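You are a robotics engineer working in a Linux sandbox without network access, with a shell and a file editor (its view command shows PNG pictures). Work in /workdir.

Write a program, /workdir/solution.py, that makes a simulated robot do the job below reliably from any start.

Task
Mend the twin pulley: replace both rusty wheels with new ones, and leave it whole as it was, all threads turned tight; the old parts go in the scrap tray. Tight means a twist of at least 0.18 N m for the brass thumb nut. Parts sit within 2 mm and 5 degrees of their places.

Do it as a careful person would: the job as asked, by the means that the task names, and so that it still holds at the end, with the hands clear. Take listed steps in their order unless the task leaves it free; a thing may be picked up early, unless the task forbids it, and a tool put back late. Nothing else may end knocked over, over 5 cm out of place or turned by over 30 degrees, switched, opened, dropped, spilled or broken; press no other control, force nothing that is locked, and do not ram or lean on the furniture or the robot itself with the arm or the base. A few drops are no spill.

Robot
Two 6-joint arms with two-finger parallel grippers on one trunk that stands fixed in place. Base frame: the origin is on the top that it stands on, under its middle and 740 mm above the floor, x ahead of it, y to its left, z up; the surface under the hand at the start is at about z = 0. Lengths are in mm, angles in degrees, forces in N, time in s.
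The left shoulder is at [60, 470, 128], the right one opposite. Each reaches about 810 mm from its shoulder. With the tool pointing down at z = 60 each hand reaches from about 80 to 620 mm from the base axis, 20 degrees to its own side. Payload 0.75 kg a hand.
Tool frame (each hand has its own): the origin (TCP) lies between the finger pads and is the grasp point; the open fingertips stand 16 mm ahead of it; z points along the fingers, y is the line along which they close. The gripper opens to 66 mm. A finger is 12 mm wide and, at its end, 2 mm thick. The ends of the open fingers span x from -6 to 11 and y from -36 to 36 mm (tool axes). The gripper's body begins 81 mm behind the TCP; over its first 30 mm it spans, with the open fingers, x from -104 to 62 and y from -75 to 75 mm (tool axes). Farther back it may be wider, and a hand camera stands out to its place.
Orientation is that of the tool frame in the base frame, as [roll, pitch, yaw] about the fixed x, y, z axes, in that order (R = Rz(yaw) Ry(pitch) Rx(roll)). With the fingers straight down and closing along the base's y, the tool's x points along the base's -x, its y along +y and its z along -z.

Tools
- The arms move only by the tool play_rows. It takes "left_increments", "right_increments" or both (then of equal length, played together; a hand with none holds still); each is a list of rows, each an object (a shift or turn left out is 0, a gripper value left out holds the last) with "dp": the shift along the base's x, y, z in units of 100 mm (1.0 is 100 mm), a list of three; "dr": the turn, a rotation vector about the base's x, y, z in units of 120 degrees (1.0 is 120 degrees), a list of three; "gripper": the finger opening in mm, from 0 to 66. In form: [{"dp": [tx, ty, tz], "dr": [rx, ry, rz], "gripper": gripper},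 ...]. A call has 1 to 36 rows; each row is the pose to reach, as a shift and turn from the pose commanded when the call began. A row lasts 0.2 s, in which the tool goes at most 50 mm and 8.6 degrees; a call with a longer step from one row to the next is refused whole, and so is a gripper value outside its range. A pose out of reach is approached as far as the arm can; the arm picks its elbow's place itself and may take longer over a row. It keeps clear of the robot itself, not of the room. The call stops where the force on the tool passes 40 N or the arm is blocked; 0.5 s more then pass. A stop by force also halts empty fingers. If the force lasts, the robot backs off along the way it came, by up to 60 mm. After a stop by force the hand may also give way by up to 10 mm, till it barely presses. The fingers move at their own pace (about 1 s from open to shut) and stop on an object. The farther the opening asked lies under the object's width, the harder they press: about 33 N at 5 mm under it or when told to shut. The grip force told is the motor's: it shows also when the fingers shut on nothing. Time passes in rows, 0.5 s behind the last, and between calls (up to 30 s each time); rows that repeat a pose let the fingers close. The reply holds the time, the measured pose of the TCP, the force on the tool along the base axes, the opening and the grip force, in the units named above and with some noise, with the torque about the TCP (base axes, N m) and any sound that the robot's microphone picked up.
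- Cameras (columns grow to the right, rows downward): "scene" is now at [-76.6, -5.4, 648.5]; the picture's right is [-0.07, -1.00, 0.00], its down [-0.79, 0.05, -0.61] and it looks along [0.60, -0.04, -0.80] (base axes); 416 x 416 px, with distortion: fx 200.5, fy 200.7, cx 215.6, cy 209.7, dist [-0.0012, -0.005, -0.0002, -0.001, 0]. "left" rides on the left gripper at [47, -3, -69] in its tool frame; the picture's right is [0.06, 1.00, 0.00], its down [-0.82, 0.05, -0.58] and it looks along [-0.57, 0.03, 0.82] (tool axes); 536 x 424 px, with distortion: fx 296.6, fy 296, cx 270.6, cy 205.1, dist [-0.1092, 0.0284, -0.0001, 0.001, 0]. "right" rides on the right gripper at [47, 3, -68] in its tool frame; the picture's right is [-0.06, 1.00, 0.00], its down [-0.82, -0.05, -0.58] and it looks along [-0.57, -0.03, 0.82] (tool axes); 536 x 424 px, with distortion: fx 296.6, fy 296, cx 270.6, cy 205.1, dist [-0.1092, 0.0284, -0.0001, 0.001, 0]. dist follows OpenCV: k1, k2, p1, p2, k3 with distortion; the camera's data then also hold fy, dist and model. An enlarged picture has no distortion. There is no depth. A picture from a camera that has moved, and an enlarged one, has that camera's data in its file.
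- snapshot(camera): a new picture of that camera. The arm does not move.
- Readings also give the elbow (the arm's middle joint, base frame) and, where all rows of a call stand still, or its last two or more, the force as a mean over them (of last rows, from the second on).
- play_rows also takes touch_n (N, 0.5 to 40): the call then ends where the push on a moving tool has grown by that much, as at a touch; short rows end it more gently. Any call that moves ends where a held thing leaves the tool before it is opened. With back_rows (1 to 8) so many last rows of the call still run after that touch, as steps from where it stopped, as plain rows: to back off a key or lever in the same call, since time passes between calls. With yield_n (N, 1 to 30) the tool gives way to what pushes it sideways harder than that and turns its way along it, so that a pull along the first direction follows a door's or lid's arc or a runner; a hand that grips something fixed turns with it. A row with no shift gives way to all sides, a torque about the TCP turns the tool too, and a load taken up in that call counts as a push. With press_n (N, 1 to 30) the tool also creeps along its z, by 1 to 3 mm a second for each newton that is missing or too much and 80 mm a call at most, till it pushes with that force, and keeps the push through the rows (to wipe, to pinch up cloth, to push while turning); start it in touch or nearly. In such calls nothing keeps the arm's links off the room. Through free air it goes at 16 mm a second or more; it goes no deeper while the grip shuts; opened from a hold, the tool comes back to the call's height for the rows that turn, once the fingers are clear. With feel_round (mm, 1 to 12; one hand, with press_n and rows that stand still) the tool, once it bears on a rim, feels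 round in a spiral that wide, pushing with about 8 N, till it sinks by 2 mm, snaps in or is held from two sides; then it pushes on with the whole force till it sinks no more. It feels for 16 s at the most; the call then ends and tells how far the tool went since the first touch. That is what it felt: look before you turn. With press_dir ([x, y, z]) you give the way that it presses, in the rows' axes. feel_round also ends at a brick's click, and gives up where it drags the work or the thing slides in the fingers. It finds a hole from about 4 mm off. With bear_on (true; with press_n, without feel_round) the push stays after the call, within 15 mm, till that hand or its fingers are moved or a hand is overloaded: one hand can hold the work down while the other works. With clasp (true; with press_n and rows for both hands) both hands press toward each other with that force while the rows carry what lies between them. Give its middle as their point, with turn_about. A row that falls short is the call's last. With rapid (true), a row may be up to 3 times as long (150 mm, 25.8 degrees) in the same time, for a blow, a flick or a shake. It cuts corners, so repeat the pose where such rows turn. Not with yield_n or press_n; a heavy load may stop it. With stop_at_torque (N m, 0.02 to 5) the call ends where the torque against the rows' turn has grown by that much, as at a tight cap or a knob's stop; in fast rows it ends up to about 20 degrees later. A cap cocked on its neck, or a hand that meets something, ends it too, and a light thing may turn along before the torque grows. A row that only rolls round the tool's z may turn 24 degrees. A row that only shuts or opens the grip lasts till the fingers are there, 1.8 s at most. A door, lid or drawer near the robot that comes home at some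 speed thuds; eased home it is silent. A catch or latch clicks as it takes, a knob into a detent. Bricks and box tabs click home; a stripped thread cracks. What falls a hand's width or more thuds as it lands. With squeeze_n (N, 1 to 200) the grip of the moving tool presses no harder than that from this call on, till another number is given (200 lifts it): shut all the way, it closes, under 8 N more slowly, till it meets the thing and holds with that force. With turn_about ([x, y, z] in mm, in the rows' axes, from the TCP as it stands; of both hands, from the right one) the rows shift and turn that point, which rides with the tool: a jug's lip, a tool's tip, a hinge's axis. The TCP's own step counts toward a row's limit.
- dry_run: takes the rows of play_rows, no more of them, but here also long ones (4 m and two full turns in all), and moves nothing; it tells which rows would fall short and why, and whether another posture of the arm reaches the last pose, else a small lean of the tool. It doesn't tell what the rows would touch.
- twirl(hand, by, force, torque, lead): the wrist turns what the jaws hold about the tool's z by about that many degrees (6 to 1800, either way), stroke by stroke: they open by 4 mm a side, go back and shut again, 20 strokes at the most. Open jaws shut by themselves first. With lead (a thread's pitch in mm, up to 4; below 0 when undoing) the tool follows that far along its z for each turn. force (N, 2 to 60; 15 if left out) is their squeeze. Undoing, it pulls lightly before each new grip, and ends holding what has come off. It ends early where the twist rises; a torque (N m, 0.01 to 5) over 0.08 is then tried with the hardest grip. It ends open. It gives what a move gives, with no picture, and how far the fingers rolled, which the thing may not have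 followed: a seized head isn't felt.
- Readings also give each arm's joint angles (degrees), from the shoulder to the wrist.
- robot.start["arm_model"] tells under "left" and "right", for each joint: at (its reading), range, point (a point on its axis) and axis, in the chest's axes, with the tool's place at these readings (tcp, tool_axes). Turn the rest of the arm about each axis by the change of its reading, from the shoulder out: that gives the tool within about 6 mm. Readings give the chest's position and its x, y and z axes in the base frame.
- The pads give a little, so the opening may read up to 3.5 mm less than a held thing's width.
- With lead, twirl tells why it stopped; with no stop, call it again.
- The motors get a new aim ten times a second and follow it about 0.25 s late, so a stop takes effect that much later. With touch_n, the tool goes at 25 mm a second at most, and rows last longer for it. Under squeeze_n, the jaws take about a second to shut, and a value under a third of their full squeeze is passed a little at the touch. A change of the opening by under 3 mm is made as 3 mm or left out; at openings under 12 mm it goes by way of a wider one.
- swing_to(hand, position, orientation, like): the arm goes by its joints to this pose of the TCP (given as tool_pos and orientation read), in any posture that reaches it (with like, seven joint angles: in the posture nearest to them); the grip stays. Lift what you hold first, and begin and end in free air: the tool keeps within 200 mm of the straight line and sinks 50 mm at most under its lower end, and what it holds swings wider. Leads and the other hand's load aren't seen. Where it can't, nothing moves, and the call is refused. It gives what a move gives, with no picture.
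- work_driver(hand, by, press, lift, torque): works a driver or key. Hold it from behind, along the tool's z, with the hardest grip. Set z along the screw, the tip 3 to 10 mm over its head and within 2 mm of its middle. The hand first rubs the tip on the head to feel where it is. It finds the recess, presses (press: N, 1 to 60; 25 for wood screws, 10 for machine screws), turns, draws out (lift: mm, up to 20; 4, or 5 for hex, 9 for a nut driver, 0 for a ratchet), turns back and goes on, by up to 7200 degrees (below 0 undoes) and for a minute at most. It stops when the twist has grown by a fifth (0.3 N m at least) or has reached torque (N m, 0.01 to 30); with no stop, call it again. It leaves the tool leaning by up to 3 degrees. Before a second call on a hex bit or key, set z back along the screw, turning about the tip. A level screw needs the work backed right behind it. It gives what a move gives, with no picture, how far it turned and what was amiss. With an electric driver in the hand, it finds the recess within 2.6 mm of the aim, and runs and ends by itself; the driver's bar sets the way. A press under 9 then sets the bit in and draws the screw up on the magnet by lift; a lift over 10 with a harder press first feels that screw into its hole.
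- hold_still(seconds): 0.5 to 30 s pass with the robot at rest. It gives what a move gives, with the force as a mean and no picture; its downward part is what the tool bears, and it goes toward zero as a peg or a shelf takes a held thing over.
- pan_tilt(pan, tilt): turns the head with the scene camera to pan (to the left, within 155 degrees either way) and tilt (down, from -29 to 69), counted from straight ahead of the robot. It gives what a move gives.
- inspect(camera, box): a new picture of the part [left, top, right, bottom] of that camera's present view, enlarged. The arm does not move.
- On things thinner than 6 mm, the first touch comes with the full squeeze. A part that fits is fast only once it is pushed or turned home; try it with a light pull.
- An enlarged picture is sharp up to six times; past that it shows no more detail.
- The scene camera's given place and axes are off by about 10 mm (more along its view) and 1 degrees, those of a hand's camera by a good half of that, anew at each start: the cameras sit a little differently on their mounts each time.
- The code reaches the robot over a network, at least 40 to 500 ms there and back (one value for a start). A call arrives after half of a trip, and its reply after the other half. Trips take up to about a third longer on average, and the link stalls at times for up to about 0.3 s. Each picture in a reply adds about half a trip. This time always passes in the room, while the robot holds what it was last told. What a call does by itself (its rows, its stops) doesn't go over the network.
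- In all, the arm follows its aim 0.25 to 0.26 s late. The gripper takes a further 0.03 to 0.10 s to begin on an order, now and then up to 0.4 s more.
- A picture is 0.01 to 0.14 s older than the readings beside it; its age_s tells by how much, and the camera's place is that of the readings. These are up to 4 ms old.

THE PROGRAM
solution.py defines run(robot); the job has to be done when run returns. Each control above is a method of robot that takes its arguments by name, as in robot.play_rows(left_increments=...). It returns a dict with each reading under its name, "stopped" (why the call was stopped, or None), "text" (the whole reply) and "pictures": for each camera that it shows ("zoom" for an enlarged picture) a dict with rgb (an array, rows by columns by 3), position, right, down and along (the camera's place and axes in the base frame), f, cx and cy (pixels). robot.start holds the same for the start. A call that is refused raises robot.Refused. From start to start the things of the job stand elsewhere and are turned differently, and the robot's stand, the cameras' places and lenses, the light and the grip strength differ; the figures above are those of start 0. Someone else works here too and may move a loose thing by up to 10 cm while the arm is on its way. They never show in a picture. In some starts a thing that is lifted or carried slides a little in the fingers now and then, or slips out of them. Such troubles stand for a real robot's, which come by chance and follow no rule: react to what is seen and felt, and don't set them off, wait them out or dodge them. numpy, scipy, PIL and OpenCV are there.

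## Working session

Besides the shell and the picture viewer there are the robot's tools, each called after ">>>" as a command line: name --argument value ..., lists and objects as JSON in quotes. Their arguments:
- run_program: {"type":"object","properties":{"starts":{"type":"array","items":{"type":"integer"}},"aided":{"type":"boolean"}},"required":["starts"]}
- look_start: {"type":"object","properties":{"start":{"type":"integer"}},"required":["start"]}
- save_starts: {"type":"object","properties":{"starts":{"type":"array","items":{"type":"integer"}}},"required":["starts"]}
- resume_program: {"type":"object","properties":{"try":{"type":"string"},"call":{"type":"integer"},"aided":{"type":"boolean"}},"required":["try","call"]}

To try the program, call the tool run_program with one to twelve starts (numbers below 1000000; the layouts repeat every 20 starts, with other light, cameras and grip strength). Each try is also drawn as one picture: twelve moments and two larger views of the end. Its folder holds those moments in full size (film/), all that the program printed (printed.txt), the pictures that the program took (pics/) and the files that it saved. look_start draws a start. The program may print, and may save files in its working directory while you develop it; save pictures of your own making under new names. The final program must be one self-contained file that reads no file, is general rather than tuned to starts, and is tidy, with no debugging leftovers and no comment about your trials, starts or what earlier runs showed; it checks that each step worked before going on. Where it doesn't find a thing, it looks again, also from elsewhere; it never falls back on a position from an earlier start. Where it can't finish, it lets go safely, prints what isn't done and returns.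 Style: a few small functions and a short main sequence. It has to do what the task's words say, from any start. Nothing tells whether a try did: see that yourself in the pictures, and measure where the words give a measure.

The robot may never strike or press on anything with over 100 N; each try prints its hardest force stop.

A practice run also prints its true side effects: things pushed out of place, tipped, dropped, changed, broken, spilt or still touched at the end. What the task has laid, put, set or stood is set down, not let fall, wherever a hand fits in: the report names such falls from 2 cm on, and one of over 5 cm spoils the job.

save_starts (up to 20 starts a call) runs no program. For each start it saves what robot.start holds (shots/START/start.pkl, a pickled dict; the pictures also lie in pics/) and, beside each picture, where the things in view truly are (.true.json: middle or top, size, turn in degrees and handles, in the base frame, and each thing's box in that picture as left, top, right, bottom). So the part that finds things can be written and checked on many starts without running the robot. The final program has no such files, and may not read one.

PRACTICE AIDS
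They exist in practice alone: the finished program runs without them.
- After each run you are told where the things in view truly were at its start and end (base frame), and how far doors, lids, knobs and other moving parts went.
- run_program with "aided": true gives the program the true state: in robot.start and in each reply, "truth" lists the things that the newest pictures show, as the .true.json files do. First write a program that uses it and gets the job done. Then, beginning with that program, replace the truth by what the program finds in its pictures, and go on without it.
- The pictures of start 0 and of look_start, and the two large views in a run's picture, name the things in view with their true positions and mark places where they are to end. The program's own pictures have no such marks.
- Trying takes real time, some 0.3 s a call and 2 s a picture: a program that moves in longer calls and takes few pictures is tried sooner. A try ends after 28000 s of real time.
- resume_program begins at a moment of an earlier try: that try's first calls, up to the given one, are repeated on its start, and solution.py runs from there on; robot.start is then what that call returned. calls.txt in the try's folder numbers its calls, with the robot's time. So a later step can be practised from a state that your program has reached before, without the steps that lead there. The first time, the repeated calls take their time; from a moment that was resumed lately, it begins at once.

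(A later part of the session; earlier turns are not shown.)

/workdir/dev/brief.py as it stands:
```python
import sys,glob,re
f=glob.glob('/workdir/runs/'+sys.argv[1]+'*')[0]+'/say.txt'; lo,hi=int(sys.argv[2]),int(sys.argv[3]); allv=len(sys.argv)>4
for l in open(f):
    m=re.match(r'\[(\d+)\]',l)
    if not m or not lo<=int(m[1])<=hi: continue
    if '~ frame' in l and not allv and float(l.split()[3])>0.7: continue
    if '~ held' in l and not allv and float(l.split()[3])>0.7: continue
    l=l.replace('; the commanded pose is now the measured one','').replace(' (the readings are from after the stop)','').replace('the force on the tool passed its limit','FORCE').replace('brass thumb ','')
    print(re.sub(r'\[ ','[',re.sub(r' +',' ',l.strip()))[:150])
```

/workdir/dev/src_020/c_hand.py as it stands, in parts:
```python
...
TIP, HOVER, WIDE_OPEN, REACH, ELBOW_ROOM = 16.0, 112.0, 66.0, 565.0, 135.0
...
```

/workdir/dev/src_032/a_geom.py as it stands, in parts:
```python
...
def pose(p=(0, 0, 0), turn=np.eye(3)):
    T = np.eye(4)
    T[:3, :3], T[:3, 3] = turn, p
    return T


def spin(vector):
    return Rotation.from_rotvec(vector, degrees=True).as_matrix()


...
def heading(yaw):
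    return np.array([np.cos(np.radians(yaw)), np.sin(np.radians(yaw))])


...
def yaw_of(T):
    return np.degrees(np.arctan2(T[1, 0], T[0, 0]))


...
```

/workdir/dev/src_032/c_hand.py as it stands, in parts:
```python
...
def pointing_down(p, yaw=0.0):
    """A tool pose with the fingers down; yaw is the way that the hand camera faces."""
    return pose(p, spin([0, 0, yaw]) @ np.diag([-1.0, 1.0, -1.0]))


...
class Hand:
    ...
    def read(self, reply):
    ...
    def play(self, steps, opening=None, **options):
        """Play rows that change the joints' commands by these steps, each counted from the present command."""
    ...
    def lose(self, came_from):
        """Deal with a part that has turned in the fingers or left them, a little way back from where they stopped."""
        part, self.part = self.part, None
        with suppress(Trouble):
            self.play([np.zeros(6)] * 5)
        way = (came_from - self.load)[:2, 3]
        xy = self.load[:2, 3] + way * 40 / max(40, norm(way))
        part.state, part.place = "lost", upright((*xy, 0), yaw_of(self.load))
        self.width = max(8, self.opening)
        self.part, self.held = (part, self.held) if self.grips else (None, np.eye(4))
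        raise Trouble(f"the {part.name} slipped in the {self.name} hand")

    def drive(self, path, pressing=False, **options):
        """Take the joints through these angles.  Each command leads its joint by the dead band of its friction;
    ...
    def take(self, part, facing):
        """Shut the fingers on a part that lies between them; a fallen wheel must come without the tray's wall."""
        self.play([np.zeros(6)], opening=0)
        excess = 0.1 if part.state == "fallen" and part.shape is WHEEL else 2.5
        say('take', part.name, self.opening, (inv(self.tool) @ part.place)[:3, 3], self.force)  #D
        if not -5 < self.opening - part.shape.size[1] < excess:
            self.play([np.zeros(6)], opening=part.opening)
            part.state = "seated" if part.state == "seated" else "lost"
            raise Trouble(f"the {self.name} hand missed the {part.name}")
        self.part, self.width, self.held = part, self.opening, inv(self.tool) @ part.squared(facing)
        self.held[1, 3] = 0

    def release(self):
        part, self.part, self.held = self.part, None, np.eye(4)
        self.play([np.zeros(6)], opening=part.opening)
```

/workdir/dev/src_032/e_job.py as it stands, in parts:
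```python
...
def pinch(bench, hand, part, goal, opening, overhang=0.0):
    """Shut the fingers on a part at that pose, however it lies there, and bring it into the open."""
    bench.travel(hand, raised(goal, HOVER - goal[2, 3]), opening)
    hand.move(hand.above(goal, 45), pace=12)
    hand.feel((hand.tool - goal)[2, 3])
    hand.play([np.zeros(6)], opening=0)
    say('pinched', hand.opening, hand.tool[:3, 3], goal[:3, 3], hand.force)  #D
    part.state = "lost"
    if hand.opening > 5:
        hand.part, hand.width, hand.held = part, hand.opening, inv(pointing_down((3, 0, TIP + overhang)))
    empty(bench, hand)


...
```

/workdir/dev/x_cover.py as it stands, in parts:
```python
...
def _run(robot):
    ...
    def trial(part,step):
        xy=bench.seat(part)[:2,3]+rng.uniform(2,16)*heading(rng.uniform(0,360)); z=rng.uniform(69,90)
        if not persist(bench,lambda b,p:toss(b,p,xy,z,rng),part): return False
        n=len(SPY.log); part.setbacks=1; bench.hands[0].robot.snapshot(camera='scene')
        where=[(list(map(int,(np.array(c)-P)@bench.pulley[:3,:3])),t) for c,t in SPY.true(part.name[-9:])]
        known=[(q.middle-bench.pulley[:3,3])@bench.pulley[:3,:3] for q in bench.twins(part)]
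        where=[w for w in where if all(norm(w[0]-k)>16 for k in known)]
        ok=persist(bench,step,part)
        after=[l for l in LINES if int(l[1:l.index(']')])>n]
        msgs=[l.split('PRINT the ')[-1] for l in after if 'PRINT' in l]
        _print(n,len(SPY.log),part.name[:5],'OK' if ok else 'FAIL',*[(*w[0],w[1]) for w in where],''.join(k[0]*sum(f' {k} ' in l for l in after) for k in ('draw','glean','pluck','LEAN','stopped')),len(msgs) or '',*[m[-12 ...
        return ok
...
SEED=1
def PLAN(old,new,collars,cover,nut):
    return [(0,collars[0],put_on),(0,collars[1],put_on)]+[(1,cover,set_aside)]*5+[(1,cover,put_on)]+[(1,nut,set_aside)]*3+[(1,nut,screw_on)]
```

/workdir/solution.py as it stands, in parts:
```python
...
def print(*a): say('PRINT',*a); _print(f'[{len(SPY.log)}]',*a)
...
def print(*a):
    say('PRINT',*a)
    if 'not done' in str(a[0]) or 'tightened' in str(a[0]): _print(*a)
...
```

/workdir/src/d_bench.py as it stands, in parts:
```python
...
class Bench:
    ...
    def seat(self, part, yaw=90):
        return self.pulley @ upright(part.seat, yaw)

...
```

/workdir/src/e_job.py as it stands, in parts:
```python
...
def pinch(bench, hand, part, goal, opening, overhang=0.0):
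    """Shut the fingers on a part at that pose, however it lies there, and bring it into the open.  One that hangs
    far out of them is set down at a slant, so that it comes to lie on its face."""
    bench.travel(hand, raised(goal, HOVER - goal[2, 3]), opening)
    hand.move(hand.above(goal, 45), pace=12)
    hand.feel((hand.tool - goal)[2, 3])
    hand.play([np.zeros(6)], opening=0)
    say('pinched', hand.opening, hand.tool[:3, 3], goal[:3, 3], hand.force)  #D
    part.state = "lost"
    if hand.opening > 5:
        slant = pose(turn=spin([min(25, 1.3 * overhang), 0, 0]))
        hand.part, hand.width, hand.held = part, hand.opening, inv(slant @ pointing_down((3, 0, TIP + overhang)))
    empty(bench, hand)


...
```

```bash
cd /workdir; for a in "244 370 730" "246 459 780" "247 502 691" "248 282 507"; do set -- $a; echo == $1; python3 dev/brief.py 034_start$1 $2 $3 | grep -E 'take|PRINT|glean|pinched|pluck|draw |seen|stopped|set down|LEAN|felt' | sed -E 's/the cover plate//; s/\.0//g' | cut -c1-105 | head -34 ; done
```

```text
== 244
[377] stopped None ['row 12 (row 12: the arm is stretched; short by 6 mm and 4 degrees)']
[378] seen [385.7 -54.2 32.9] 36.30 [([387, -49, 34], 36)]
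[380] seen [381.8 -52. 31.9] 36.30 [([387, -49, 34], 36)]
[382] seen [382.4 -51.8 31.7] 36.26 [([387, -49, 34], 36)]
[385] seen [382.6 -52.7 32.2] 36.23 [([387, -49, 34], 36)]
[392] felt 4.85 [-2.3 -4.2 7.7]
[395] take cover plate 29.50 [-21.2 -5.5 30.7] [-2.2 0.7 5.9]
[397] PRINT  slipped in the right hand
[402] felt 31.54 [-7.3 -6.2 31.3]
[403] set down cover plate [290.3 -268.3 18.8] 00 00 24.32 [-8.6 -5.3 28.3]
[443] PRINT  is nowhere to be seen
[450] seen [290.4 -276.9 -6.8] 20.86 [([290, -264, 17], 90)]
[489] PRINT  is nowhere to be seen
[497] glean [255. -234.] right 500 [0. 0. -1.] 99.98 [([290, -264, 17], 90)]
[503] felt 38.73 [0.4 0.7 8. ]
[505] pinched 00 [261.2 -223.6 40.9] [256.9 -231.7 2. ] [0.3 0.3 1.1]
[510] seen [301.1 -277. 17.6] 24.30 [([294, -276, 17], 90)]
[549] PRINT  is nowhere to be seen
[557] glean [258. -243.] right 500 [0. 0. -1.] 99.97 [([294, -276, 17], 90)]
[566] felt 28.26 [-1.3 -1.8 7.6]
[568] pinched 00 [267.9 -231.8 30.2] [264.4 -235.3 2. ] [-0.9 0.2 -0.1]
[610] PRINT  is nowhere to be seen
[618] glean [261. -252.] right 500 [0. 0. -1.] 99.92 [([299, -284, 17], 90)]
[621] felt 48.60 [0. -0.1 10.5]
[623] pinched 00 [267.1 -244.2 50.7] [258.4 -255.1 2. ] [-0.1 1.3 5.3]
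[667] PRINT  is nowhere to be seen
[675] glean [264. -252.] right 500 [0. 0. -1.] 99.91 [([300, -281, 17], 90)]
[681] felt 38.26 [1.3 0. 8.8]
[683] pinched 00 [271. -240.2 40.7] [265.9 -249.7 2. ] [-0.2 1.3 2.8]
[727] PRINT  is nowhere to be seen
== 246
[497] seen [338.4 64.9 69. ] 271 [([343, 68, 68], 152)]
[499] seen [341.9 63.1 65.3] 291 [([343, 68, 68], 152)]
[501] seen [341.9 63.4 65.2] 295 [([343, 68, 68], 152)]
[504] seen [341.3 63.5 64.8] 28.74 [([343, 68, 68], 152)]
[513] take cover plate 7.80 [-20.5 13.3 12.4] [4. -1. -1.2]
[514] PRINT the left hand missed 
[519] seen [331.3 45.7 79.9] 2.72 [([354, 72, 62], 88)]
[556] seen [321.2 91.7 25.9] 8.56 [([354, 72, 62], 88)]
[560] PRINT  is nowhere to be seen
[602] seen [352.6 -9.3 39.6] 14.47 [([354, 72, 62], 88)]
[609] PRINT  is nowhere to be seen
[661] PRINT  is nowhere to be seen
[710] PRINT  is nowhere to be seen
[718] glean [411. 123.] left 1800 [0.3 -0. -0.9] 628 [([354, 72, 62], 88)]
[727] felt 17.35 [-3.5 1.1 9.3]
[729] stopped stopped in row 1 (left hand): FORCE at 48 N []
[729] PRINT the left arm was stopped in row 1 (left hand): FORCE at 48 N
[777] PRINT  is nowhere to be seen
== 247
[548] seen [362.3 15.3 2. ] 0.30 [([371, 17, 4], 0)]
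[550] seen [361.7 17.7 5.4] 1.47 [([371, 17, 4], 0)]
[555] felt 9.44 [-0.5 2.1 4.8]
[556] draw [-0.7 0.7] [356.8 18.5 26.1] [361.7 17.6 29.4] [-0.2 0.9 0.3]
[609] PRINT  is nowhere to be seen
[611] seen [360.6 18.4 0.5] 3.14 [([367, 21, 4], 0)]
[613] seen [357.9 19.1 1.7] 15 [([367, 21, 4], 0)]
[618] felt 12.64 [-1.1 3.5 7.7]
[619] draw [-0.7 0.7] [350.3 21.2 26.1] [357.9 19.1 25.7] [-1.2 3.1 1.3]
[627] seen [354.9 21.4 11.4] 17.55 [([365, 24, 4], 0)]
[629] seen [356.5 23.6 3.5] 4.84 [([365, 24, 4], 0)]
[635] felt 9.95 [-1.8 3.3 8.2]
[636] draw [-0.5 0.9] [350.1 25.6 26.4] [356.1 23.6 27.5] [-1.2 3.3 3.4]
[648] seen [353.7 27.4 -0.6] 1.53 [([362, 28, 4], 0)]
[650] seen [353.5 26.7 2. ] 0.73 [([362, 28, 4], 0)]
[656] felt 10.63 [-1. 2.2 8.4]
[657] draw [-0.5 0.9] [348.9 26.8 26.3] [353.4 26.7 26. ] [0.3 -0.9 6. ]
[665] seen [354.2 26.9 -0.3] 2.53 [([362, 30, 4], 0)]
[667] seen [352.5 27.4 1.7] 0.67 [([362, 30, 4], 0)]
[670] seen [351.9 28.1 1.7] 0.58 [([362, 30, 4], 0)]
[678] take cover plate 32.30 [-23.7 -0.8 17.7] [-0.6 1.1 3. ]
[686] felt 13.52 [0. 6.3 9.3]
[687] set down cover plate [74.7 184.9 1.7] 00 00 0.86 [0. 3. -1.7]
== 248
[289] seen [167.1 -63.6 10. ] 25.90 [([163, -61, 10], 24)]
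[291] seen [167.2 -62.7 8.7] 25.20 [([163, -61, 10], 24)]
[293] seen [167.2 -62.5 8.5] 253 [([163, -61, 10], 24)]
[296] seen [166.2 -62.4 8.1] 25.13 [([163, -61, 10], 24)]
[303] felt 4.78 [-0.4 -1.4 9.9]
[305] take cover plate 00 [-22.2 -0.8 22.8] [-1.2 -0.2 -0.2]
[306] PRINT the right hand missed 
[309] seen [172.8 -63. -3. ] 2.36 [([171, -59, 4], 0)]
[311] seen [177.6 -62.3 4.5] 1.43 [([171, -59, 4], 0)]
[318] felt 6.79 [-0.2 -0.9 6.9]
[319] draw [-0.3 1. ] [172.4 -64.1 25.6] [177.6 -62.2 28.5] [-0.7 -1.7 3.8]
[327] seen [177.3 -52.2 -1.4] 1.11 [([171, -52, 4], 0)]
[329] seen [177.9 -53.7 2.1] 0.41 [([171, -52, 4], 0)]
[335] felt 11.19 [-2.5 -3.1 8.7]
[336] draw [-0.5 0.9] [181.3 -56.4 25.7] [177.9 -53.7 26.1] [-0.2 -2.1 4.8]
[344] seen [172.8 -42.1 1.4] 0.41 [([171, -44, 4], 0)]
[346] seen [176.9 -44.9 0.1] 0.21 [([171, -44, 4], 0)]
[352] felt 12.39 [0.5 -3.9 11.3]
[353] draw [-0.5 0.9] [179.8 -45.6 25.9] [176.9 -44.9 24.1] [-0.8 -2. 2.6]
[361] seen [172.7 -44.2 2. ] 12 [([170, -41, 4], 0)]
[363] seen [176.8 -43.5 2. ] 0.68 [([170, -41, 4], 0)]
[366] seen [175.3 -41.6 0.7] 0.16 [([170, -41, 4], 0)]
[371] felt 8.96 [-0.7 -1.7 7.4]
[373] take cover plate 00 [-25. -0.6 26.5] [-0.7 -0.7 0.3]
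[374] PRINT the right hand missed 
[383] glean [162. 6.] left 3300 [0. 0. -1.] 98.42 [([170, -41, 4], 0)]
[392] felt 20.64 [-0.8 2. 12.3]
[394] pinched 00 [166. 3.5 21. ] [164.6 4.5 2. ] [-0.2 0.2 6.3]
[398] seen [186.8 -55.3 1. ] 0.14 [([181, -57, 4], 0)]
[400] seen [186.9 -57.6 0.4] 0.10 [([181, -57, 4], 0)]
[405] felt 11.99 [0.2 -1.9 6.6]
[406] draw [-0.7 0.7] [189.4 -60.4 25.7] [186.9 -57.6 24.4] [0. -0.7 2.4]
[414] seen [182. -56.3 -0.1] 0.82 [([179, -53, 4], 0)]
[416] seen [186.3 -53.5 -0.6] 0.55 [([179, -53, 4], 0)]
```

```bash
cd /workdir; python3 - <<'E'
def rep(a,b):
    global s
    assert s.count(a)==1,a
    s=s.replace(a,b)
p='src/c_hand.py'; s=open(p).read()
rep('''        self.part, self.held = (part, self.held) if self.grips else (None, np.eye(4))
''','''        self.part, self.held = (part, self.held) if self.grips else (None, np.eye(4))
        if self.part and self.opening < 0.6 * part.shape.size[1]:
            self.hold_edgewise(part, part.shape.size[1] - 10)
''')
rep('''            self.play([np.zeros(6)], opening=part.opening)
            part.state = "seated" if''','''            if part.state == "fallen" and abs(self.opening - part.shape.size[2]) < 1.5:
                self.hold_edgewise(part, part.shape.size[1] - 10)
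            else:
                self.play([np.zeros(6)], opening=part.opening)
            part.state = "seated" if''')
rep('''    def release(self):''','''    def hold_edgewise(self, part, overhang):
        """Note that a part hangs this far out of the fingers, and is to be set down at a slant to tip onto its face."""
        slant = pose(turn=spin([min(25, 1.3 * overhang), 0, 0]))
        self.part, self.width, self.held = part, self.opening, inv(slant @ pointing_down((3, 0, TIP + overhang)))

    def release(self):''')
open(p,'w').write(s)
p='src/e_job.py'; s=open(p).read()
rep('''and bring it into the open.  One that hangs
    far out of them is set down at a slant, so that it comes to lie on its face."""''','''and bring it into the open."""''')
rep('''        slant = pose(turn=spin([min(25, 1.3 * overhang), 0, 0]))
        hand.part, hand.width, hand.held = part, hand.opening, inv(slant @ pointing_down((3, 0, TIP + overhang)))
''','''        hand.hold_edgewise(part, overhang)
''')
open(p,'w').write(s)
s=open('dev/x_cover.py').read()
i=s.index('def PLAN')
s=s[:i]+'''def PLAN(old,new,collars,cover,nut):
    return [(1,old[0],set_aside),(0,old[0],put_on),(0,collars[0],put_on),(0,collars[1],put_on)]+[(1,cover,set_aside)]*4
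'''
s=s.replace("xy=bench.seat(part)[:2,3]+rng.uniform(2,16)*heading(rng.uniform(0,360)); z=rng.uniform(69,90)","xy=bench.seat(part)[:2,3]+(rng.uniform(4,9)*heading(yaw_of(bench.pulley)+rng.uniform(-30,30)) if part is cover else rng.uniform(11,16)*heading(yaw_of(bench.pulley)-90+rng.uniform(-20,20))); z=rng.uniform(68,72)")
open('dev/x_cover.py','w').write(s)
E
python3 dev/brief.py 034_start245 350 710 | grep -E 'take|PRINT|pinched|pluck|set down' | sed -E 's/the cover plate//' | cut -c1-105;  ./build.sh dev/x_cover.py; awk 'length>120' src/*.py | grep -v '#D'
```

```text
[398] PRINT  is nowhere to be seen
[452] PRINT  is nowhere to be seen
[474] pinched 0.00 [149.6 132.2 17.7] [153.4 127.5 2. ] [-3.3 8.1 10.6]
[584] PRINT  is nowhere to be seen
[605] pinched 0.00 [147.3 117.6 19.1] [149.6 121.3 2. ] [-0.3 -0.8 -0.5]
[651] pluck [291.9 36.3 79. ] 90.04 [([298.0, 20.0, 64.0], 67)]
[663] pinched 8.60 [301.3 39.9 86.9] [291.9 33.3 88. ] [2.7 2.8 0.6]
[672] set down cover plate [71.2 184.7 3.9] 0.00 0.00 25.56 [0.2 2.1 1.8]
[696] take cover plate 32.40 [-23.6 -0.3 18.6] [0.7 0.7 3.1]
[706] set down cover plate [68.4 187.9 1.1] 0.00 0.00 2.14 [0. 2.4 3.5]
1627 solution.py
```

>>> run_program --starts '[250,251,252,253]' --aided true

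```text
start 250: the program ran to its end; ended at 1586 s after 996 calls; force stops 0; side effects: none; picture: runs/035_start250/film.png
truly, at the start (base frame, mm): new wheel middle [142.0, -340.0, 6.0], turned -57.0 degrees; new wheel middle [247.0, -269.0, 6.0], turned 62.0 degrees; pulley cover plate middle [190.0, -80.0, 53.0], turned -90.0 degrees; brass thumb nut middle [190.0, -80.0, 64.0], turned -90.0 degrees; rusty wheel middle [190.0, -40.0, 34.0], turned -90.0 degrees; rusty wheel middle [190.0, -120.0, 34.0], turned -90.0 degrees; scrap tray top [180.0, 230.0, 4.0], turned -90.0 degrees; leaflet middle [430.0, -180.0, 133.0], turned -89.0 degrees; scrap tray middle [180.0, 230.0, 14.0], turned -90.0 degrees
truly, at the end (base frame, mm): new wheel middle [142.0, -340.0, 6.0], turned -57.0 degrees; steel collar middle [190.0, -40.0, 44.0], turned -89.0 degrees; new wheel middle [247.0, -269.0, 6.0], turned 62.0 degrees; steel collar middle [190.0, -120.0, 44.0], turned -90.0 degrees; pulley cover plate middle [297.0, -517.0, 4.0], turned 91.0 degrees; brass thumb nut middle [93.0, -166.0, 7.0], turned -168.0 degrees; rusty wheel middle [190.0, -40.0, 34.0], turned -89.0 degrees; rusty wheel middle [190.0, -120.0, 34.0], turned -140.0 degrees; scrap tray top [180.0, 230.0, 4.0], turned -90.0 degrees; leaflet middle [430.0, -179.0, 133.0], turned -89.0 degrees; scrap tray middle [180.0, 230.0, 14.0], turned -90.0 degrees
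236 334 rusty OK (-13, -46, 50, 60)  1 e to be seen
458 589 cover OK (6, 4, 68, 35) g 2 e to be seen
607 742 cover OK (7, 2, 68, 150) g 2  cover plate
759 894 cover OK (5, 0, 65, 65) g 2 e to be seen
911 995 cover OK (4, 0, 66, 126) d 1 e to be seen

start 251: the program ran to its end; ended at 1093 s after 815 calls; force stops 0; side effects: none; picture: runs/035_start251/film.png
truly, at the start (base frame, mm): new wheel middle [303.0, -362.0, 6.0], turned -44.0 degrees; new wheel middle [302.0, -506.0, 6.0], turned 41.0 degrees; pulley cover plate middle [240.0, -80.0, 53.0], turned -90.0 degrees; brass thumb nut middle [240.0, -80.0, 64.0], turned -90.0 degrees; rusty wheel middle [240.0, -40.0, 34.0], turned -90.0 degrees; rusty wheel middle [240.0, -120.0, 34.0], turned -90.0 degrees; scrap tray top [230.0, 230.0, 4.0], turned -90.0 degrees; scrap tray middle [230.0, 230.0, 14.0], turned -90.0 degrees
truly, at the end (base frame, mm): 
227 262 rusty OK (-60, -78, 17, 153)  
368 456 cover OK (77, -1, 4, 180) ddd 
476 583 cover OK (7, 0, 68, 150)  1  cover plate
602 687 cover OK (79, 11, 4, 180) ddd 
704 814 cover OK (4, 0, 66, 126) d 2 e to be seen

start 252: the program ran to its end; ended at 1537 s after 915 calls; force stops 0; side effects: none; picture: runs/035_start252/film.png
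truly, at the start (base frame, mm): new wheel middle [101.0, -112.0, 6.0], turned -149.0 degrees; new wheel middle [273.0, -162.0, 6.0], turned 130.0 degrees; pulley cover plate middle [340.0, 20.0, 53.0], turned -90.0 degrees; brass thumb nut middle [340.0, 20.0, 64.0], turned -90.0 degrees; rusty wheel middle [340.0, 60.0, 34.0], turned -90.0 degrees; rusty wheel middle [340.0, -20.0, 34.0], turned -90.0 degrees; scrap tray top [330.0, 330.0, 4.0], turned -90.0 degrees; scrap tray middle [330.0, 330.0, 14.0], turned -90.0 degrees; leaflet middle [601.0, 4.0, 133.0], turned -87.0 degrees
truly, at the end (base frame, mm): new wheel middle [101.0, -112.0, 6.0], turned -149.0 degrees; steel collar middle [340.0, 60.0, 44.0], turned -90.0 degrees; new wheel middle [273.0, -162.0, 6.0], turned 130.0 degrees; steel collar middle [340.0, -20.0, 44.0], turned -91.0 degrees; pulley cover plate middle [353.0, 20.0, 61.0], turned -94.0 degrees; brass thumb nut middle [235.0, 136.0, 7.0], turned -175.0 degrees; rusty wheel middle [340.0, 60.0, 34.0], turned -90.0 degrees; rusty wheel middle [340.0, -20.0, 34.0], turned -74.0 degrees; scrap tray top [330.0, 330.0, 4.0], turned -90.0 degrees; scrap tray middle [330.0, 330.0, 14.0], turned -90.0 degrees
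236 273 rusty OK (-25, -59, 50, 113)  
383 454 cover OK (6, 2, 67, 30)  1  cover plate
472 613 cover OK (3, 0, 65, 54) ddd 1 e to be seen
628 914 cover FAIL (12, -1, 61, 95) ggggsssss 6 e to be seen

start 253: the program ran to its end; ended at 1449 s after 1081 calls; force stops 0; side effects: none; picture: runs/035_start253/film.png
truly, at the start (base frame, mm): new wheel middle [273.0, -211.0, 6.0], turned -171.0 degrees; new wheel middle [102.0, -84.0, 6.0], turned 1.0 degrees; pulley cover plate middle [240.0, -30.0, 53.0], turned -90.0 degrees; brass thumb nut middle [240.0, -30.0, 64.0], turned -90.0 degrees; rusty wheel middle [240.0, 10.0, 34.0], turned -90.0 degrees; rusty wheel middle [240.0, -70.0, 34.0], turned -90.0 degrees; scrap tray top [230.0, 280.0, 4.0], turned -90.0 degrees; leaflet middle [492.0, -27.0, 133.0], turned -101.0 degrees; scrap tray middle [230.0, 280.0, 14.0], turned -90.0 degrees
truly, at the end (base frame, mm): new wheel middle [273.0, -211.0, 6.0], turned -171.0 degrees; steel collar middle [240.0, 10.0, 44.0], turned -89.0 degrees; new wheel middle [102.0, -84.0, 6.0], turned 1.0 degrees; steel collar middle [240.0, -70.0, 44.0], turned -90.0 degrees; pulley cover plate middle [248.0, -30.0, 62.0], turned -85.0 degrees; brass thumb nut middle [148.0, -164.0, 7.0], turned -173.0 degrees; rusty wheel middle [240.0, 10.0, 34.0], turned -89.0 degrees; rusty wheel middle [240.0, -70.0, 34.0], turned -97.0 degrees; scrap tray top [230.0, 280.0, 4.0], turned -90.0 degrees; scrap tray middle [230.0, 280.0, 14.0], turned -90.0 degrees
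219 295 rusty OK (-18, -56, 50, 90)  1 e to be seen
407 449 cover OK (70, -14, 4, 0)  
466 536 cover OK (7, -1, 68, 30)  1  cover plate
553 739 cover OK (4, 0, 66, 126) gp 2 e to be seen
758 1080 cover FAIL (4, 0, 66, 54) dd 6 e to be seen
```

```bash
cd /workdir && cat build.sh && ./build.sh final && wc -l solution.py && awk 'length>120' solution.py | wc -l; grep -n "say(\|SPY\|NOTES\|trace(\|#D\|truth" solution.py | head -20; python3 -m pyflakes solution.py 2>&1 | head
```

```text
#!/bin/bash
cd /workdir
if [ "$1" = final ]; then cat src/[a-z]_*.py | grep -v '#D$' > solution.py; else cat src/[a-z]_*.py dev/harness.py $1 > solution.py; fi
python3 -c "import ast;ast.parse(open('solution.py').read())" && wc -l solution.py
1518 solution.py
1518 solution.py
0
272:    def trace(self, T, edges):
315:            pixels, normals = self.trace(T, edges)
334:        pixels, normals = self.trace(T, self.visible(shape, T, blockers))
python3.13: No module named pyflakes
```

```bash
cd /workdir && cp solution.py dev/final_036.py && cp -r src dev/src_036 && python3 -c "
import ast,sys
src=open('solution.py').read()
t=ast.parse(src)
import collections
names=collections.Counter(n.id for n in ast.walk(t) if isinstance(n,ast.Name))
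attrs=collections.Counter(n.attr for n in ast.walk(t) if isinstance(n,ast.Attribute))
for n in ast.walk(t):
    if isinstance(n,ast.FunctionDef):
        if names[n.name]+attrs[n.name]==0: print('unused',n.name)
        L=n.end_lineno-n.lineno+1
        if L>32: print('long',n.name,L)
for n in t.body:
    if isinstance(n,ast.Assign):
        for tt in n.targets:
            for x in ast.walk(tt):
                if isinstance(x,ast.Name) and names[x.id]<2: print('unused const',x.id)
"
```

```text
unused __init__
unused __init__
unused __init__
unused __init__
unused __init__
```

>>> run_program --starts '[2000,2021,2043,2064,2085,2106,2127,2148,2169,2190,2213,2237]'

```text
start 2000: the program ran to its end; ended at 727 s after 590 calls; force stops 0; side effects: none; picture: runs/036_start2000/film.png
truly, at the start (base frame, mm): new wheel middle [276.0, -268.0, 6.0], turned -166.0 degrees; new wheel middle [141.0, -208.0, 6.0], turned -126.0 degrees; pulley cover plate middle [290.0, -80.0, 53.0], turned -90.0 degrees; brass thumb nut middle [290.0, -80.0, 64.0], turned -90.0 degrees; rusty wheel middle [290.0, -40.0, 34.0], turned -90.0 degrees; rusty wheel middle [290.0, -120.0, 34.0], turned -90.0 degrees; scrap tray top [280.0, 230.0, 4.0], turned -90.0 degrees; leaflet middle [529.0, -85.0, 133.0], turned -88.0 degrees; scrap tray middle [280.0, 230.0, 14.0], turned -90.0 degrees
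truly, at the end (base frame, mm): new wheel middle [290.0, -120.0, 34.0], turned -116.0 degrees; steel collar middle [290.0, -40.0, 44.0], turned -96.0 degrees; new wheel middle [290.0, -40.0, 34.0], turned -106.0 degrees; steel collar middle [290.0, -120.0, 44.0], turned -94.0 degrees; pulley cover plate middle [290.0, -80.0, 53.0], turned -90.0 degrees; brass thumb nut middle [290.0, -80.0, 63.0], turned -35.0 degrees; rusty wheel middle [281.0, 184.0, 10.0], turned -89.0 degrees; rusty wheel middle [280.0, 265.0, 10.0], turned -119.0 degrees; scrap tray top [280.0, 230.0, 4.0], turned -90.0 degrees; scrap tray middle [280.0, 230.0, 14.0], turned -90.0 degrees
the brass thumb nut is tightened with 0.35 N m

start 2021: the program ran to its end; ended at 866 s after 636 calls; force stops 0; side effects: none; picture: runs/036_start2021/film.png
truly, at the start (base frame, mm): new wheel middle [301.0, -316.0, 6.0], turned 97.0 degrees; new wheel middle [221.0, -216.0, 6.0], turned 111.0 degrees; pulley cover plate middle [290.0, 20.0, 53.0], turned -90.0 degrees; brass thumb nut middle [290.0, 20.0, 64.0], turned -90.0 degrees; rusty wheel middle [290.0, 60.0, 34.0], turned -90.0 degrees; rusty wheel middle [290.0, -20.0, 34.0], turned -90.0 degrees; scrap tray top [280.0, 330.0, 4.0], turned -90.0 degrees; leaflet middle [569.0, -46.0, 133.0], turned -91.0 degrees; scrap tray middle [280.0, 330.0, 14.0], turned -90.0 degrees
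truly, at the end (base frame, mm): new wheel middle [290.0, -20.0, 34.0], turned 157.0 degrees; new wheel middle [290.0, 60.0, 34.0], turned 110.0 degrees; pulley cover plate middle [290.0, 20.0, 53.0], turned -90.0 degrees; brass thumb nut middle [290.0, 20.0, 63.0], turned -32.0 degrees; rusty wheel middle [277.0, 292.0, 10.0], turned -93.0 degrees; rusty wheel middle [278.0, 373.0, 10.0], turned -90.0 degrees; scrap tray top [280.0, 330.0, 4.0], turned -90.0 degrees; scrap tray middle [280.0, 330.0, 14.0], turned -90.0 degrees
the brass thumb nut is tightened with 0.40 N m

start 2043: the program ran to its end; ended at 796 s after 676 calls; force stops 0; side effects: none; picture: runs/036_start2043/film.png
truly, at the start (base frame, mm): new wheel middle [137.0, -105.0, 6.0], turned 121.0 degrees; new wheel middle [261.0, -276.0, 6.0], turned -115.0 degrees; pulley cover plate middle [240.0, -80.0, 53.0], turned -90.0 degrees; brass thumb nut middle [240.0, -80.0, 64.0], turned -90.0 degrees; rusty wheel middle [240.0, -40.0, 34.0], turned -90.0 degrees; rusty wheel middle [240.0, -120.0, 34.0], turned -90.0 degrees; scrap tray top [230.0, 230.0, 4.0], turned -90.0 degrees; leaflet middle [502.0, -30.0, 133.0], turned -95.0 degrees; scrap tray middle [230.0, 230.0, 14.0], turned -90.0 degrees
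truly, at the end (base frame, mm): new wheel middle [240.0, -40.0, 34.0], turned 135.0 degrees; steel collar middle [240.0, -40.0, 44.0], turned -78.0 degrees; new wheel middle [240.0, -120.0, 34.0], turned -64.0 degrees; steel collar middle [240.0, -120.0, 44.0], turned -94.0 degrees; pulley cover plate middle [240.0, -80.0, 53.0], turned -90.0 degrees; brass thumb nut middle [240.0, -80.0, 63.0], turned -36.0 degrees; rusty wheel middle [228.0, 178.0, 10.0], turned -95.0 degrees; rusty wheel middle [227.0, 262.0, 10.0], turned -111.0 degrees; scrap tray top [229.0, 229.0, 4.0], turned -90.0 degrees; scrap tray middle [229.0, 229.0, 14.0], turned -90.0 degrees
the left arm was unable to get there
the left arm was unable to get there
the left arm was unable to get there
the left arm was unable to get there
the steel collar slipped in the right hand
the brass thumb nut is tightened with 0.33 N m

start 2064: the program ran to its end; ended at 914 s after 691 calls; force stops 0; side effects: none; picture: runs/036_start2064/film.png
truly, at the start (base frame, mm): new wheel middle [405.0, -347.0, 6.0], turned -100.0 degrees; new wheel middle [141.0, -304.0, 6.0], turned 153.0 degrees; pulley cover plate middle [340.0, -30.0, 53.0], turned -90.0 degrees; brass thumb nut middle [340.0, -30.0, 64.0], turned -90.0 degrees; rusty wheel middle [340.0, 10.0, 34.0], turned -90.0 degrees; rusty wheel middle [340.0, -70.0, 34.0], turned -90.0 degrees; scrap tray top [330.0, 280.0, 4.0], turned -90.0 degrees; leaflet middle [592.0, -55.0, 133.0], turned -107.0 degrees; scrap tray middle [330.0, 280.0, 14.0], turned -90.0 degrees
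truly, at the end (base frame, mm): new wheel middle [340.0, -70.0, 34.0], turned -29.0 degrees; steel collar middle [340.0, 10.0, 44.0], turned -87.0 degrees; new wheel middle [340.0, 10.0, 34.0], turned -168.0 degrees; steel collar middle [340.0, -70.0, 44.0], turned -89.0 degrees; pulley cover plate middle [340.0, -30.0, 53.0], turned -90.0 degrees; brass thumb nut middle [340.0, -30.0, 63.0], turned -37.0 degrees; rusty wheel middle [328.0, 241.0, 10.0], turned -88.0 degrees; rusty wheel middle [323.0, 323.0, 10.0], turned -133.0 degrees; scrap tray top [326.0, 280.0, 4.0], turned -89.0 degrees; scrap tray middle [326.0, 280.0, 14.0], turned -89.0 degrees
the rusty wheel slipped in the right hand
the new wheel is no longer under the hand
the brass thumb nut is tightened with 0.42 N m

start 2085: the program ran to its end; ended at 807 s after 667 calls; force stops 0; side effects: none; picture: runs/036_start2085/film.png
truly, at the start (base frame, mm): new wheel middle [189.0, -32.0, 6.0], turned 54.0 degrees; new wheel middle [295.0, -272.0, 6.0], turned -42.0 degrees; pulley cover plate middle [290.0, 20.0, 53.0], turned -90.0 degrees; brass thumb nut middle [290.0, 20.0, 64.0], turned -90.0 degrees; rusty wheel middle [290.0, 60.0, 34.0], turned -90.0 degrees; rusty wheel middle [290.0, -20.0, 34.0], turned -90.0 degrees; scrap tray top [280.0, 330.0, 4.0], turned -90.0 degrees; leaflet middle [541.0, 55.0, 133.0], turned -83.0 degrees; scrap tray middle [280.0, 330.0, 14.0], turned -90.0 degrees
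truly, at the end (base frame, mm): new wheel middle [290.0, 60.0, 34.0], turned 46.0 degrees; new wheel middle [290.0, -20.0, 34.0], turned 12.0 degrees; pulley cover plate middle [290.0, 20.0, 53.0], turned -90.0 degrees; brass thumb nut middle [290.0, 20.0, 63.0], turned -36.0 degrees; rusty wheel middle [288.0, 280.0, 10.0], turned 89.0 degrees; rusty wheel middle [284.0, 361.0, 10.0], turned -90.0 degrees; scrap tray top [280.0, 330.0, 4.0], turned -90.0 degrees; scrap tray middle [280.0, 330.0, 14.0], turned -90.0 degrees
the steel collar slipped in the right hand
the steel collar is no longer under the hand
the brass thumb nut is tightened with 0.36 N m

start 2106: the program ran to its end; ended at 803 s after 626 calls; force stops 0; side effects: none; picture: runs/036_start2106/film.png
truly, at the start (base frame, mm): new wheel middle [363.0, -149.0, 6.0], turned -42.0 degrees; new wheel middle [154.0, 27.0, 6.0], turned 163.0 degrees; pulley cover plate middle [340.0, 70.0, 53.0], turned -90.0 degrees; brass thumb nut middle [340.0, 70.0, 64.0], turned -90.0 degrees; rusty wheel middle [340.0, 110.0, 34.0], turned -90.0 degrees; rusty wheel middle [340.0, 30.0, 34.0], turned -90.0 degrees; scrap tray top [330.0, 380.0, 4.0], turned -90.0 degrees; leaflet middle [535.0, -43.0, 133.0], turned -89.0 degrees; scrap tray middle [330.0, 380.0, 14.0], turned -90.0 degrees
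truly, at the end (base frame, mm): new wheel middle [340.0, 30.0, 34.0], turned -44.0 degrees; new wheel middle [340.0, 110.0, 34.0], turned 154.0 degrees; steel collar middle [340.0, 30.0, 44.0], turned -100.0 degrees; pulley cover plate middle [340.0, 70.0, 53.0], turned -90.0 degrees; brass thumb nut middle [340.0, 70.0, 63.0], turned -36.0 degrees; rusty wheel middle [330.0, 336.0, 10.0], turned -91.0 degrees; rusty wheel middle [329.0, 419.0, 10.0], turned -93.0 degrees; scrap tray top [330.0, 380.0, 4.0], turned -90.0 degrees; scrap tray middle [330.0, 380.0, 14.0], turned -90.0 degrees
the new wheel slipped in the right hand
the brass thumb nut is tightened with 0.41 N m

start 2127: the program ran to its end; ended at 796 s after 631 calls; force stops 0; side effects: none; picture: runs/036_start2127/film.png
truly, at the start (base frame, mm): new wheel middle [260.0, -345.0, 6.0], turned 161.0 degrees; new wheel middle [252.0, -155.0, 6.0], turned -140.0 degrees; pulley cover plate middle [290.0, 20.0, 53.0], turned -90.0 degrees; brass thumb nut middle [290.0, 20.0, 64.0], turned -90.0 degrees; rusty wheel middle [290.0, 60.0, 34.0], turned -90.0 degrees; rusty wheel middle [290.0, -20.0, 34.0], turned -90.0 degrees; scrap tray top [280.0, 330.0, 4.0], turned -90.0 degrees; leaflet middle [484.0, 54.0, 133.0], turned -90.0 degrees; scrap tray middle [280.0, 330.0, 14.0], turned -90.0 degrees
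truly, at the end (base frame, mm): new wheel middle [290.0, -20.0, 34.0], turned -141.0 degrees; new wheel middle [290.0, 60.0, 34.0], turned -131.0 degrees; pulley cover plate middle [290.0, 20.0, 53.0], turned -90.0 degrees; brass thumb nut middle [290.0, 20.0, 63.0], turned -37.0 degrees; rusty wheel middle [279.0, 288.0, 10.0], turned -89.0 degrees; rusty wheel middle [281.0, 370.0, 10.0], turned -93.0 degrees; scrap tray top [279.0, 330.0, 4.0], turned -90.0 degrees; scrap tray middle [279.0, 330.0, 14.0], turned -90.0 degrees
the left camera does not make out its fingers
the left camera does not make out its fingers
the left camera does not make out its fingers
the brass thumb nut is tightened with 0.36 N m

start 2148: the program ran to its end; ended at 873 s after 622 calls; force stops 0; side effects: none; picture: runs/036_start2148/film.png
truly, at the start (base frame, mm): new wheel middle [127.0, -79.0, 6.0], turned -118.0 degrees; new wheel middle [205.0, -298.0, 6.0], turned -138.0 degrees; pulley cover plate middle [240.0, -80.0, 53.0], turned -90.0 degrees; brass thumb nut middle [240.0, -80.0, 64.0], turned -90.0 degrees; rusty wheel middle [240.0, -40.0, 34.0], turned -90.0 degrees; rusty wheel middle [240.0, -120.0, 34.0], turned -90.0 degrees; scrap tray top [230.0, 230.0, 4.0], turned -90.0 degrees; leaflet middle [531.0, -79.0, 133.0], turned -102.0 degrees; scrap tray middle [230.0, 230.0, 14.0], turned -90.0 degrees
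truly, at the end (base frame, mm): new wheel middle [240.0, -40.0, 34.0], turned -106.0 degrees; steel collar middle [240.0, -40.0, 44.0], turned -87.0 degrees; new wheel middle [240.0, -120.0, 34.0], turned -96.0 degrees; steel collar middle [240.0, -120.0, 44.0], turned -75.0 degrees; pulley cover plate middle [240.0, -80.0, 53.0], turned -90.0 degrees; brass thumb nut middle [240.0, -80.0, 63.0], turned -35.0 degrees; rusty wheel middle [235.0, 183.0, 10.0], turned -90.0 degrees; rusty wheel middle [232.0, 263.0, 10.0], turned -108.0 degrees; scrap tray top [229.0, 230.0, 4.0], turned -90.0 degrees; scrap tray middle [229.0, 230.0, 14.0], turned -90.0 degrees
the brass thumb nut is tightened with 0.40 N m

start 2169: the program ran to its end; ended at 1048 s after 630 calls; force stops 0; side effects: none; picture: runs/036_start2169/film.png
truly, at the start (base frame, mm): new wheel middle [328.0, -219.0, 6.0], turned 74.0 degrees; new wheel middle [260.0, -307.0, 6.0], turned 51.0 degrees; pulley cover plate middle [340.0, -30.0, 53.0], turned -90.0 degrees; brass thumb nut middle [340.0, -30.0, 64.0], turned -90.0 degrees; rusty wheel middle [340.0, 10.0, 34.0], turned -90.0 degrees; rusty wheel middle [340.0, -70.0, 34.0], turned -90.0 degrees; scrap tray top [330.0, 280.0, 4.0], turned -90.0 degrees; scrap tray middle [330.0, 280.0, 14.0], turned -90.0 degrees; leaflet middle [601.0, -37.0, 133.0], turned -100.0 degrees
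truly, at the end (base frame, mm): new wheel middle [340.0, 10.0, 34.0], turned 123.0 degrees; steel collar middle [340.0, 10.0, 44.0], turned -87.0 degrees; new wheel middle [340.0, -70.0, 34.0], turned 102.0 degrees; steel collar middle [340.0, -70.0, 44.0], turned -89.0 degrees; pulley cover plate middle [340.0, -30.0, 53.0], turned -90.0 degrees; brass thumb nut middle [340.0, -30.0, 63.0], turned -40.0 degrees; rusty wheel middle [333.0, 243.0, 10.0], turned -88.0 degrees; rusty wheel middle [333.0, 323.0, 10.0], turned -132.0 degrees; scrap tray top [329.0, 280.0, 4.0], turned -90.0 degrees; scrap tray middle [329.0, 280.0, 14.0], turned -90.0 degrees
the brass thumb nut is tightened with 0.35 N m

start 2190: the program ran to its end; ended at 714 s after 589 calls; force stops 0; side effects: none; picture: runs/036_start2190/film.png
truly, at the start (base frame, mm): new wheel middle [142.0, -340.0, 6.0], turned -57.0 degrees; new wheel middle [247.0, -269.0, 6.0], turned 62.0 degrees; pulley cover plate middle [190.0, -80.0, 53.0], turned -90.0 degrees; brass thumb nut middle [190.0, -80.0, 64.0], turned -90.0 degrees; rusty wheel middle [190.0, -40.0, 34.0], turned -90.0 degrees; rusty wheel middle [190.0, -120.0, 34.0], turned -90.0 degrees; scrap tray top [180.0, 230.0, 4.0], turned -90.0 degrees; leaflet middle [430.0, -180.0, 133.0], turned -89.0 degrees; scrap tray middle [180.0, 230.0, 14.0], turned -90.0 degrees
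truly, at the end (base frame, mm): new wheel middle [190.0, -120.0, 34.0], turned -26.0 degrees; steel collar middle [190.0, -40.0, 44.0], turned -90.0 degrees; new wheel middle [190.0, -40.0, 34.0], turned 103.0 degrees; steel collar middle [190.0, -120.0, 44.0], turned -92.0 degrees; pulley cover plate middle [190.0, -80.0, 53.0], turned -90.0 degrees; brass thumb nut middle [190.0, -80.0, 63.0], turned -48.0 degrees; rusty wheel middle [178.0, 184.0, 10.0], turned -90.0 degrees; rusty wheel middle [179.0, 268.0, 10.0], turned 168.0 degrees; scrap tray top [179.0, 230.0, 4.0], turned -90.0 degrees; leaflet middle [430.0, -180.0, 133.0], turned -89.0 degrees; scrap tray middle [179.0, 230.0, 14.0], turned -90.0 degrees
the brass thumb nut is tightened with 0.38 N m

start 2213: the program ran to its end; ended at 967 s after 623 calls; force stops 0; side effects: none; picture: runs/036_start2213/film.png
truly, at the start (base frame, mm): new wheel middle [273.0, -211.0, 6.0], turned -171.0 degrees; new wheel middle [102.0, -84.0, 6.0], turned 1.0 degrees; pulley cover plate middle [240.0, -30.0, 53.0], turned -90.0 degrees; brass thumb nut middle [240.0, -30.0, 64.0], turned -90.0 degrees; rusty wheel middle [240.0, 10.0, 34.0], turned -90.0 degrees; rusty wheel middle [240.0, -70.0, 34.0], turned -90.0 degrees; scrap tray top [230.0, 280.0, 4.0], turned -90.0 degrees; leaflet middle [492.0, -27.0, 133.0], turned -101.0 degrees; scrap tray middle [230.0, 280.0, 14.0], turned -90.0 degrees
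truly, at the end (base frame, mm): new wheel middle [240.0, -70.0, 34.0], turned -133.0 degrees; steel collar middle [240.0, 10.0, 44.0], turned -87.0 degrees; new wheel middle [240.0, 10.0, 34.0], turned 79.0 degrees; steel collar middle [240.0, -70.0, 44.0], turned -94.0 degrees; pulley cover plate middle [240.0, -30.0, 53.0], turned -90.0 degrees; brass thumb nut middle [240.0, -30.0, 63.0], turned -34.0 degrees; rusty wheel middle [229.0, 240.0, 10.0], turned -90.0 degrees; rusty wheel middle [227.0, 320.0, 10.0], turned -109.0 degrees; scrap tray top [230.0, 280.0, 4.0], turned -90.0 degrees; scrap tray middle [230.0, 280.0, 14.0], turned -90.0 degrees
the brass thumb nut is tightened with 0.36 N m

start 2237: the program ran to its end; ended at 859 s after 654 calls; force stops 0; side effects: none; picture: runs/036_start2237/film.png
truly, at the start (base frame, mm): new wheel middle [329.0, -7.0, 6.0], turned -9.0 degrees; new wheel middle [310.0, -233.0, 6.0], turned -140.0 degrees; pulley cover plate middle [240.0, -30.0, 53.0], turned -90.0 degrees; brass thumb nut middle [240.0, -30.0, 64.0], turned -90.0 degrees; rusty wheel middle [240.0, 10.0, 34.0], turned -90.0 degrees; rusty wheel middle [240.0, -70.0, 34.0], turned -90.0 degrees; scrap tray top [230.0, 280.0, 4.0], turned -90.0 degrees; leaflet middle [501.0, -109.0, 133.0], turned -95.0 degrees; scrap tray middle [230.0, 280.0, 14.0], turned -90.0 degrees
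truly, at the end (base frame, mm): new wheel middle [240.0, 10.0, 34.0], turned -68.0 degrees; steel collar middle [240.0, 10.0, 44.0], turned -92.0 degrees; new wheel middle [240.0, -70.0, 34.0], turned -103.0 degrees; steel collar middle [240.0, -70.0, 44.0], turned -93.0 degrees; pulley cover plate middle [240.0, -30.0, 53.0], turned -90.0 degrees; brass thumb nut middle [240.0, -30.0, 63.0], turned -39.0 degrees; rusty wheel middle [229.0, 237.0, 10.0], turned -88.0 degrees; rusty wheel middle [229.0, 320.0, 10.0], turned -129.0 degrees; scrap tray top [230.0, 280.0, 4.0], turned -90.0 degrees; scrap tray middle [230.0, 280.0, 14.0], turned -90.0 degrees; leaflet middle [501.0, -109.0, 133.0], turned -95.0 degrees
the new wheel is no longer under the hand
the brass thumb nut is tightened with 0.34 N m
```

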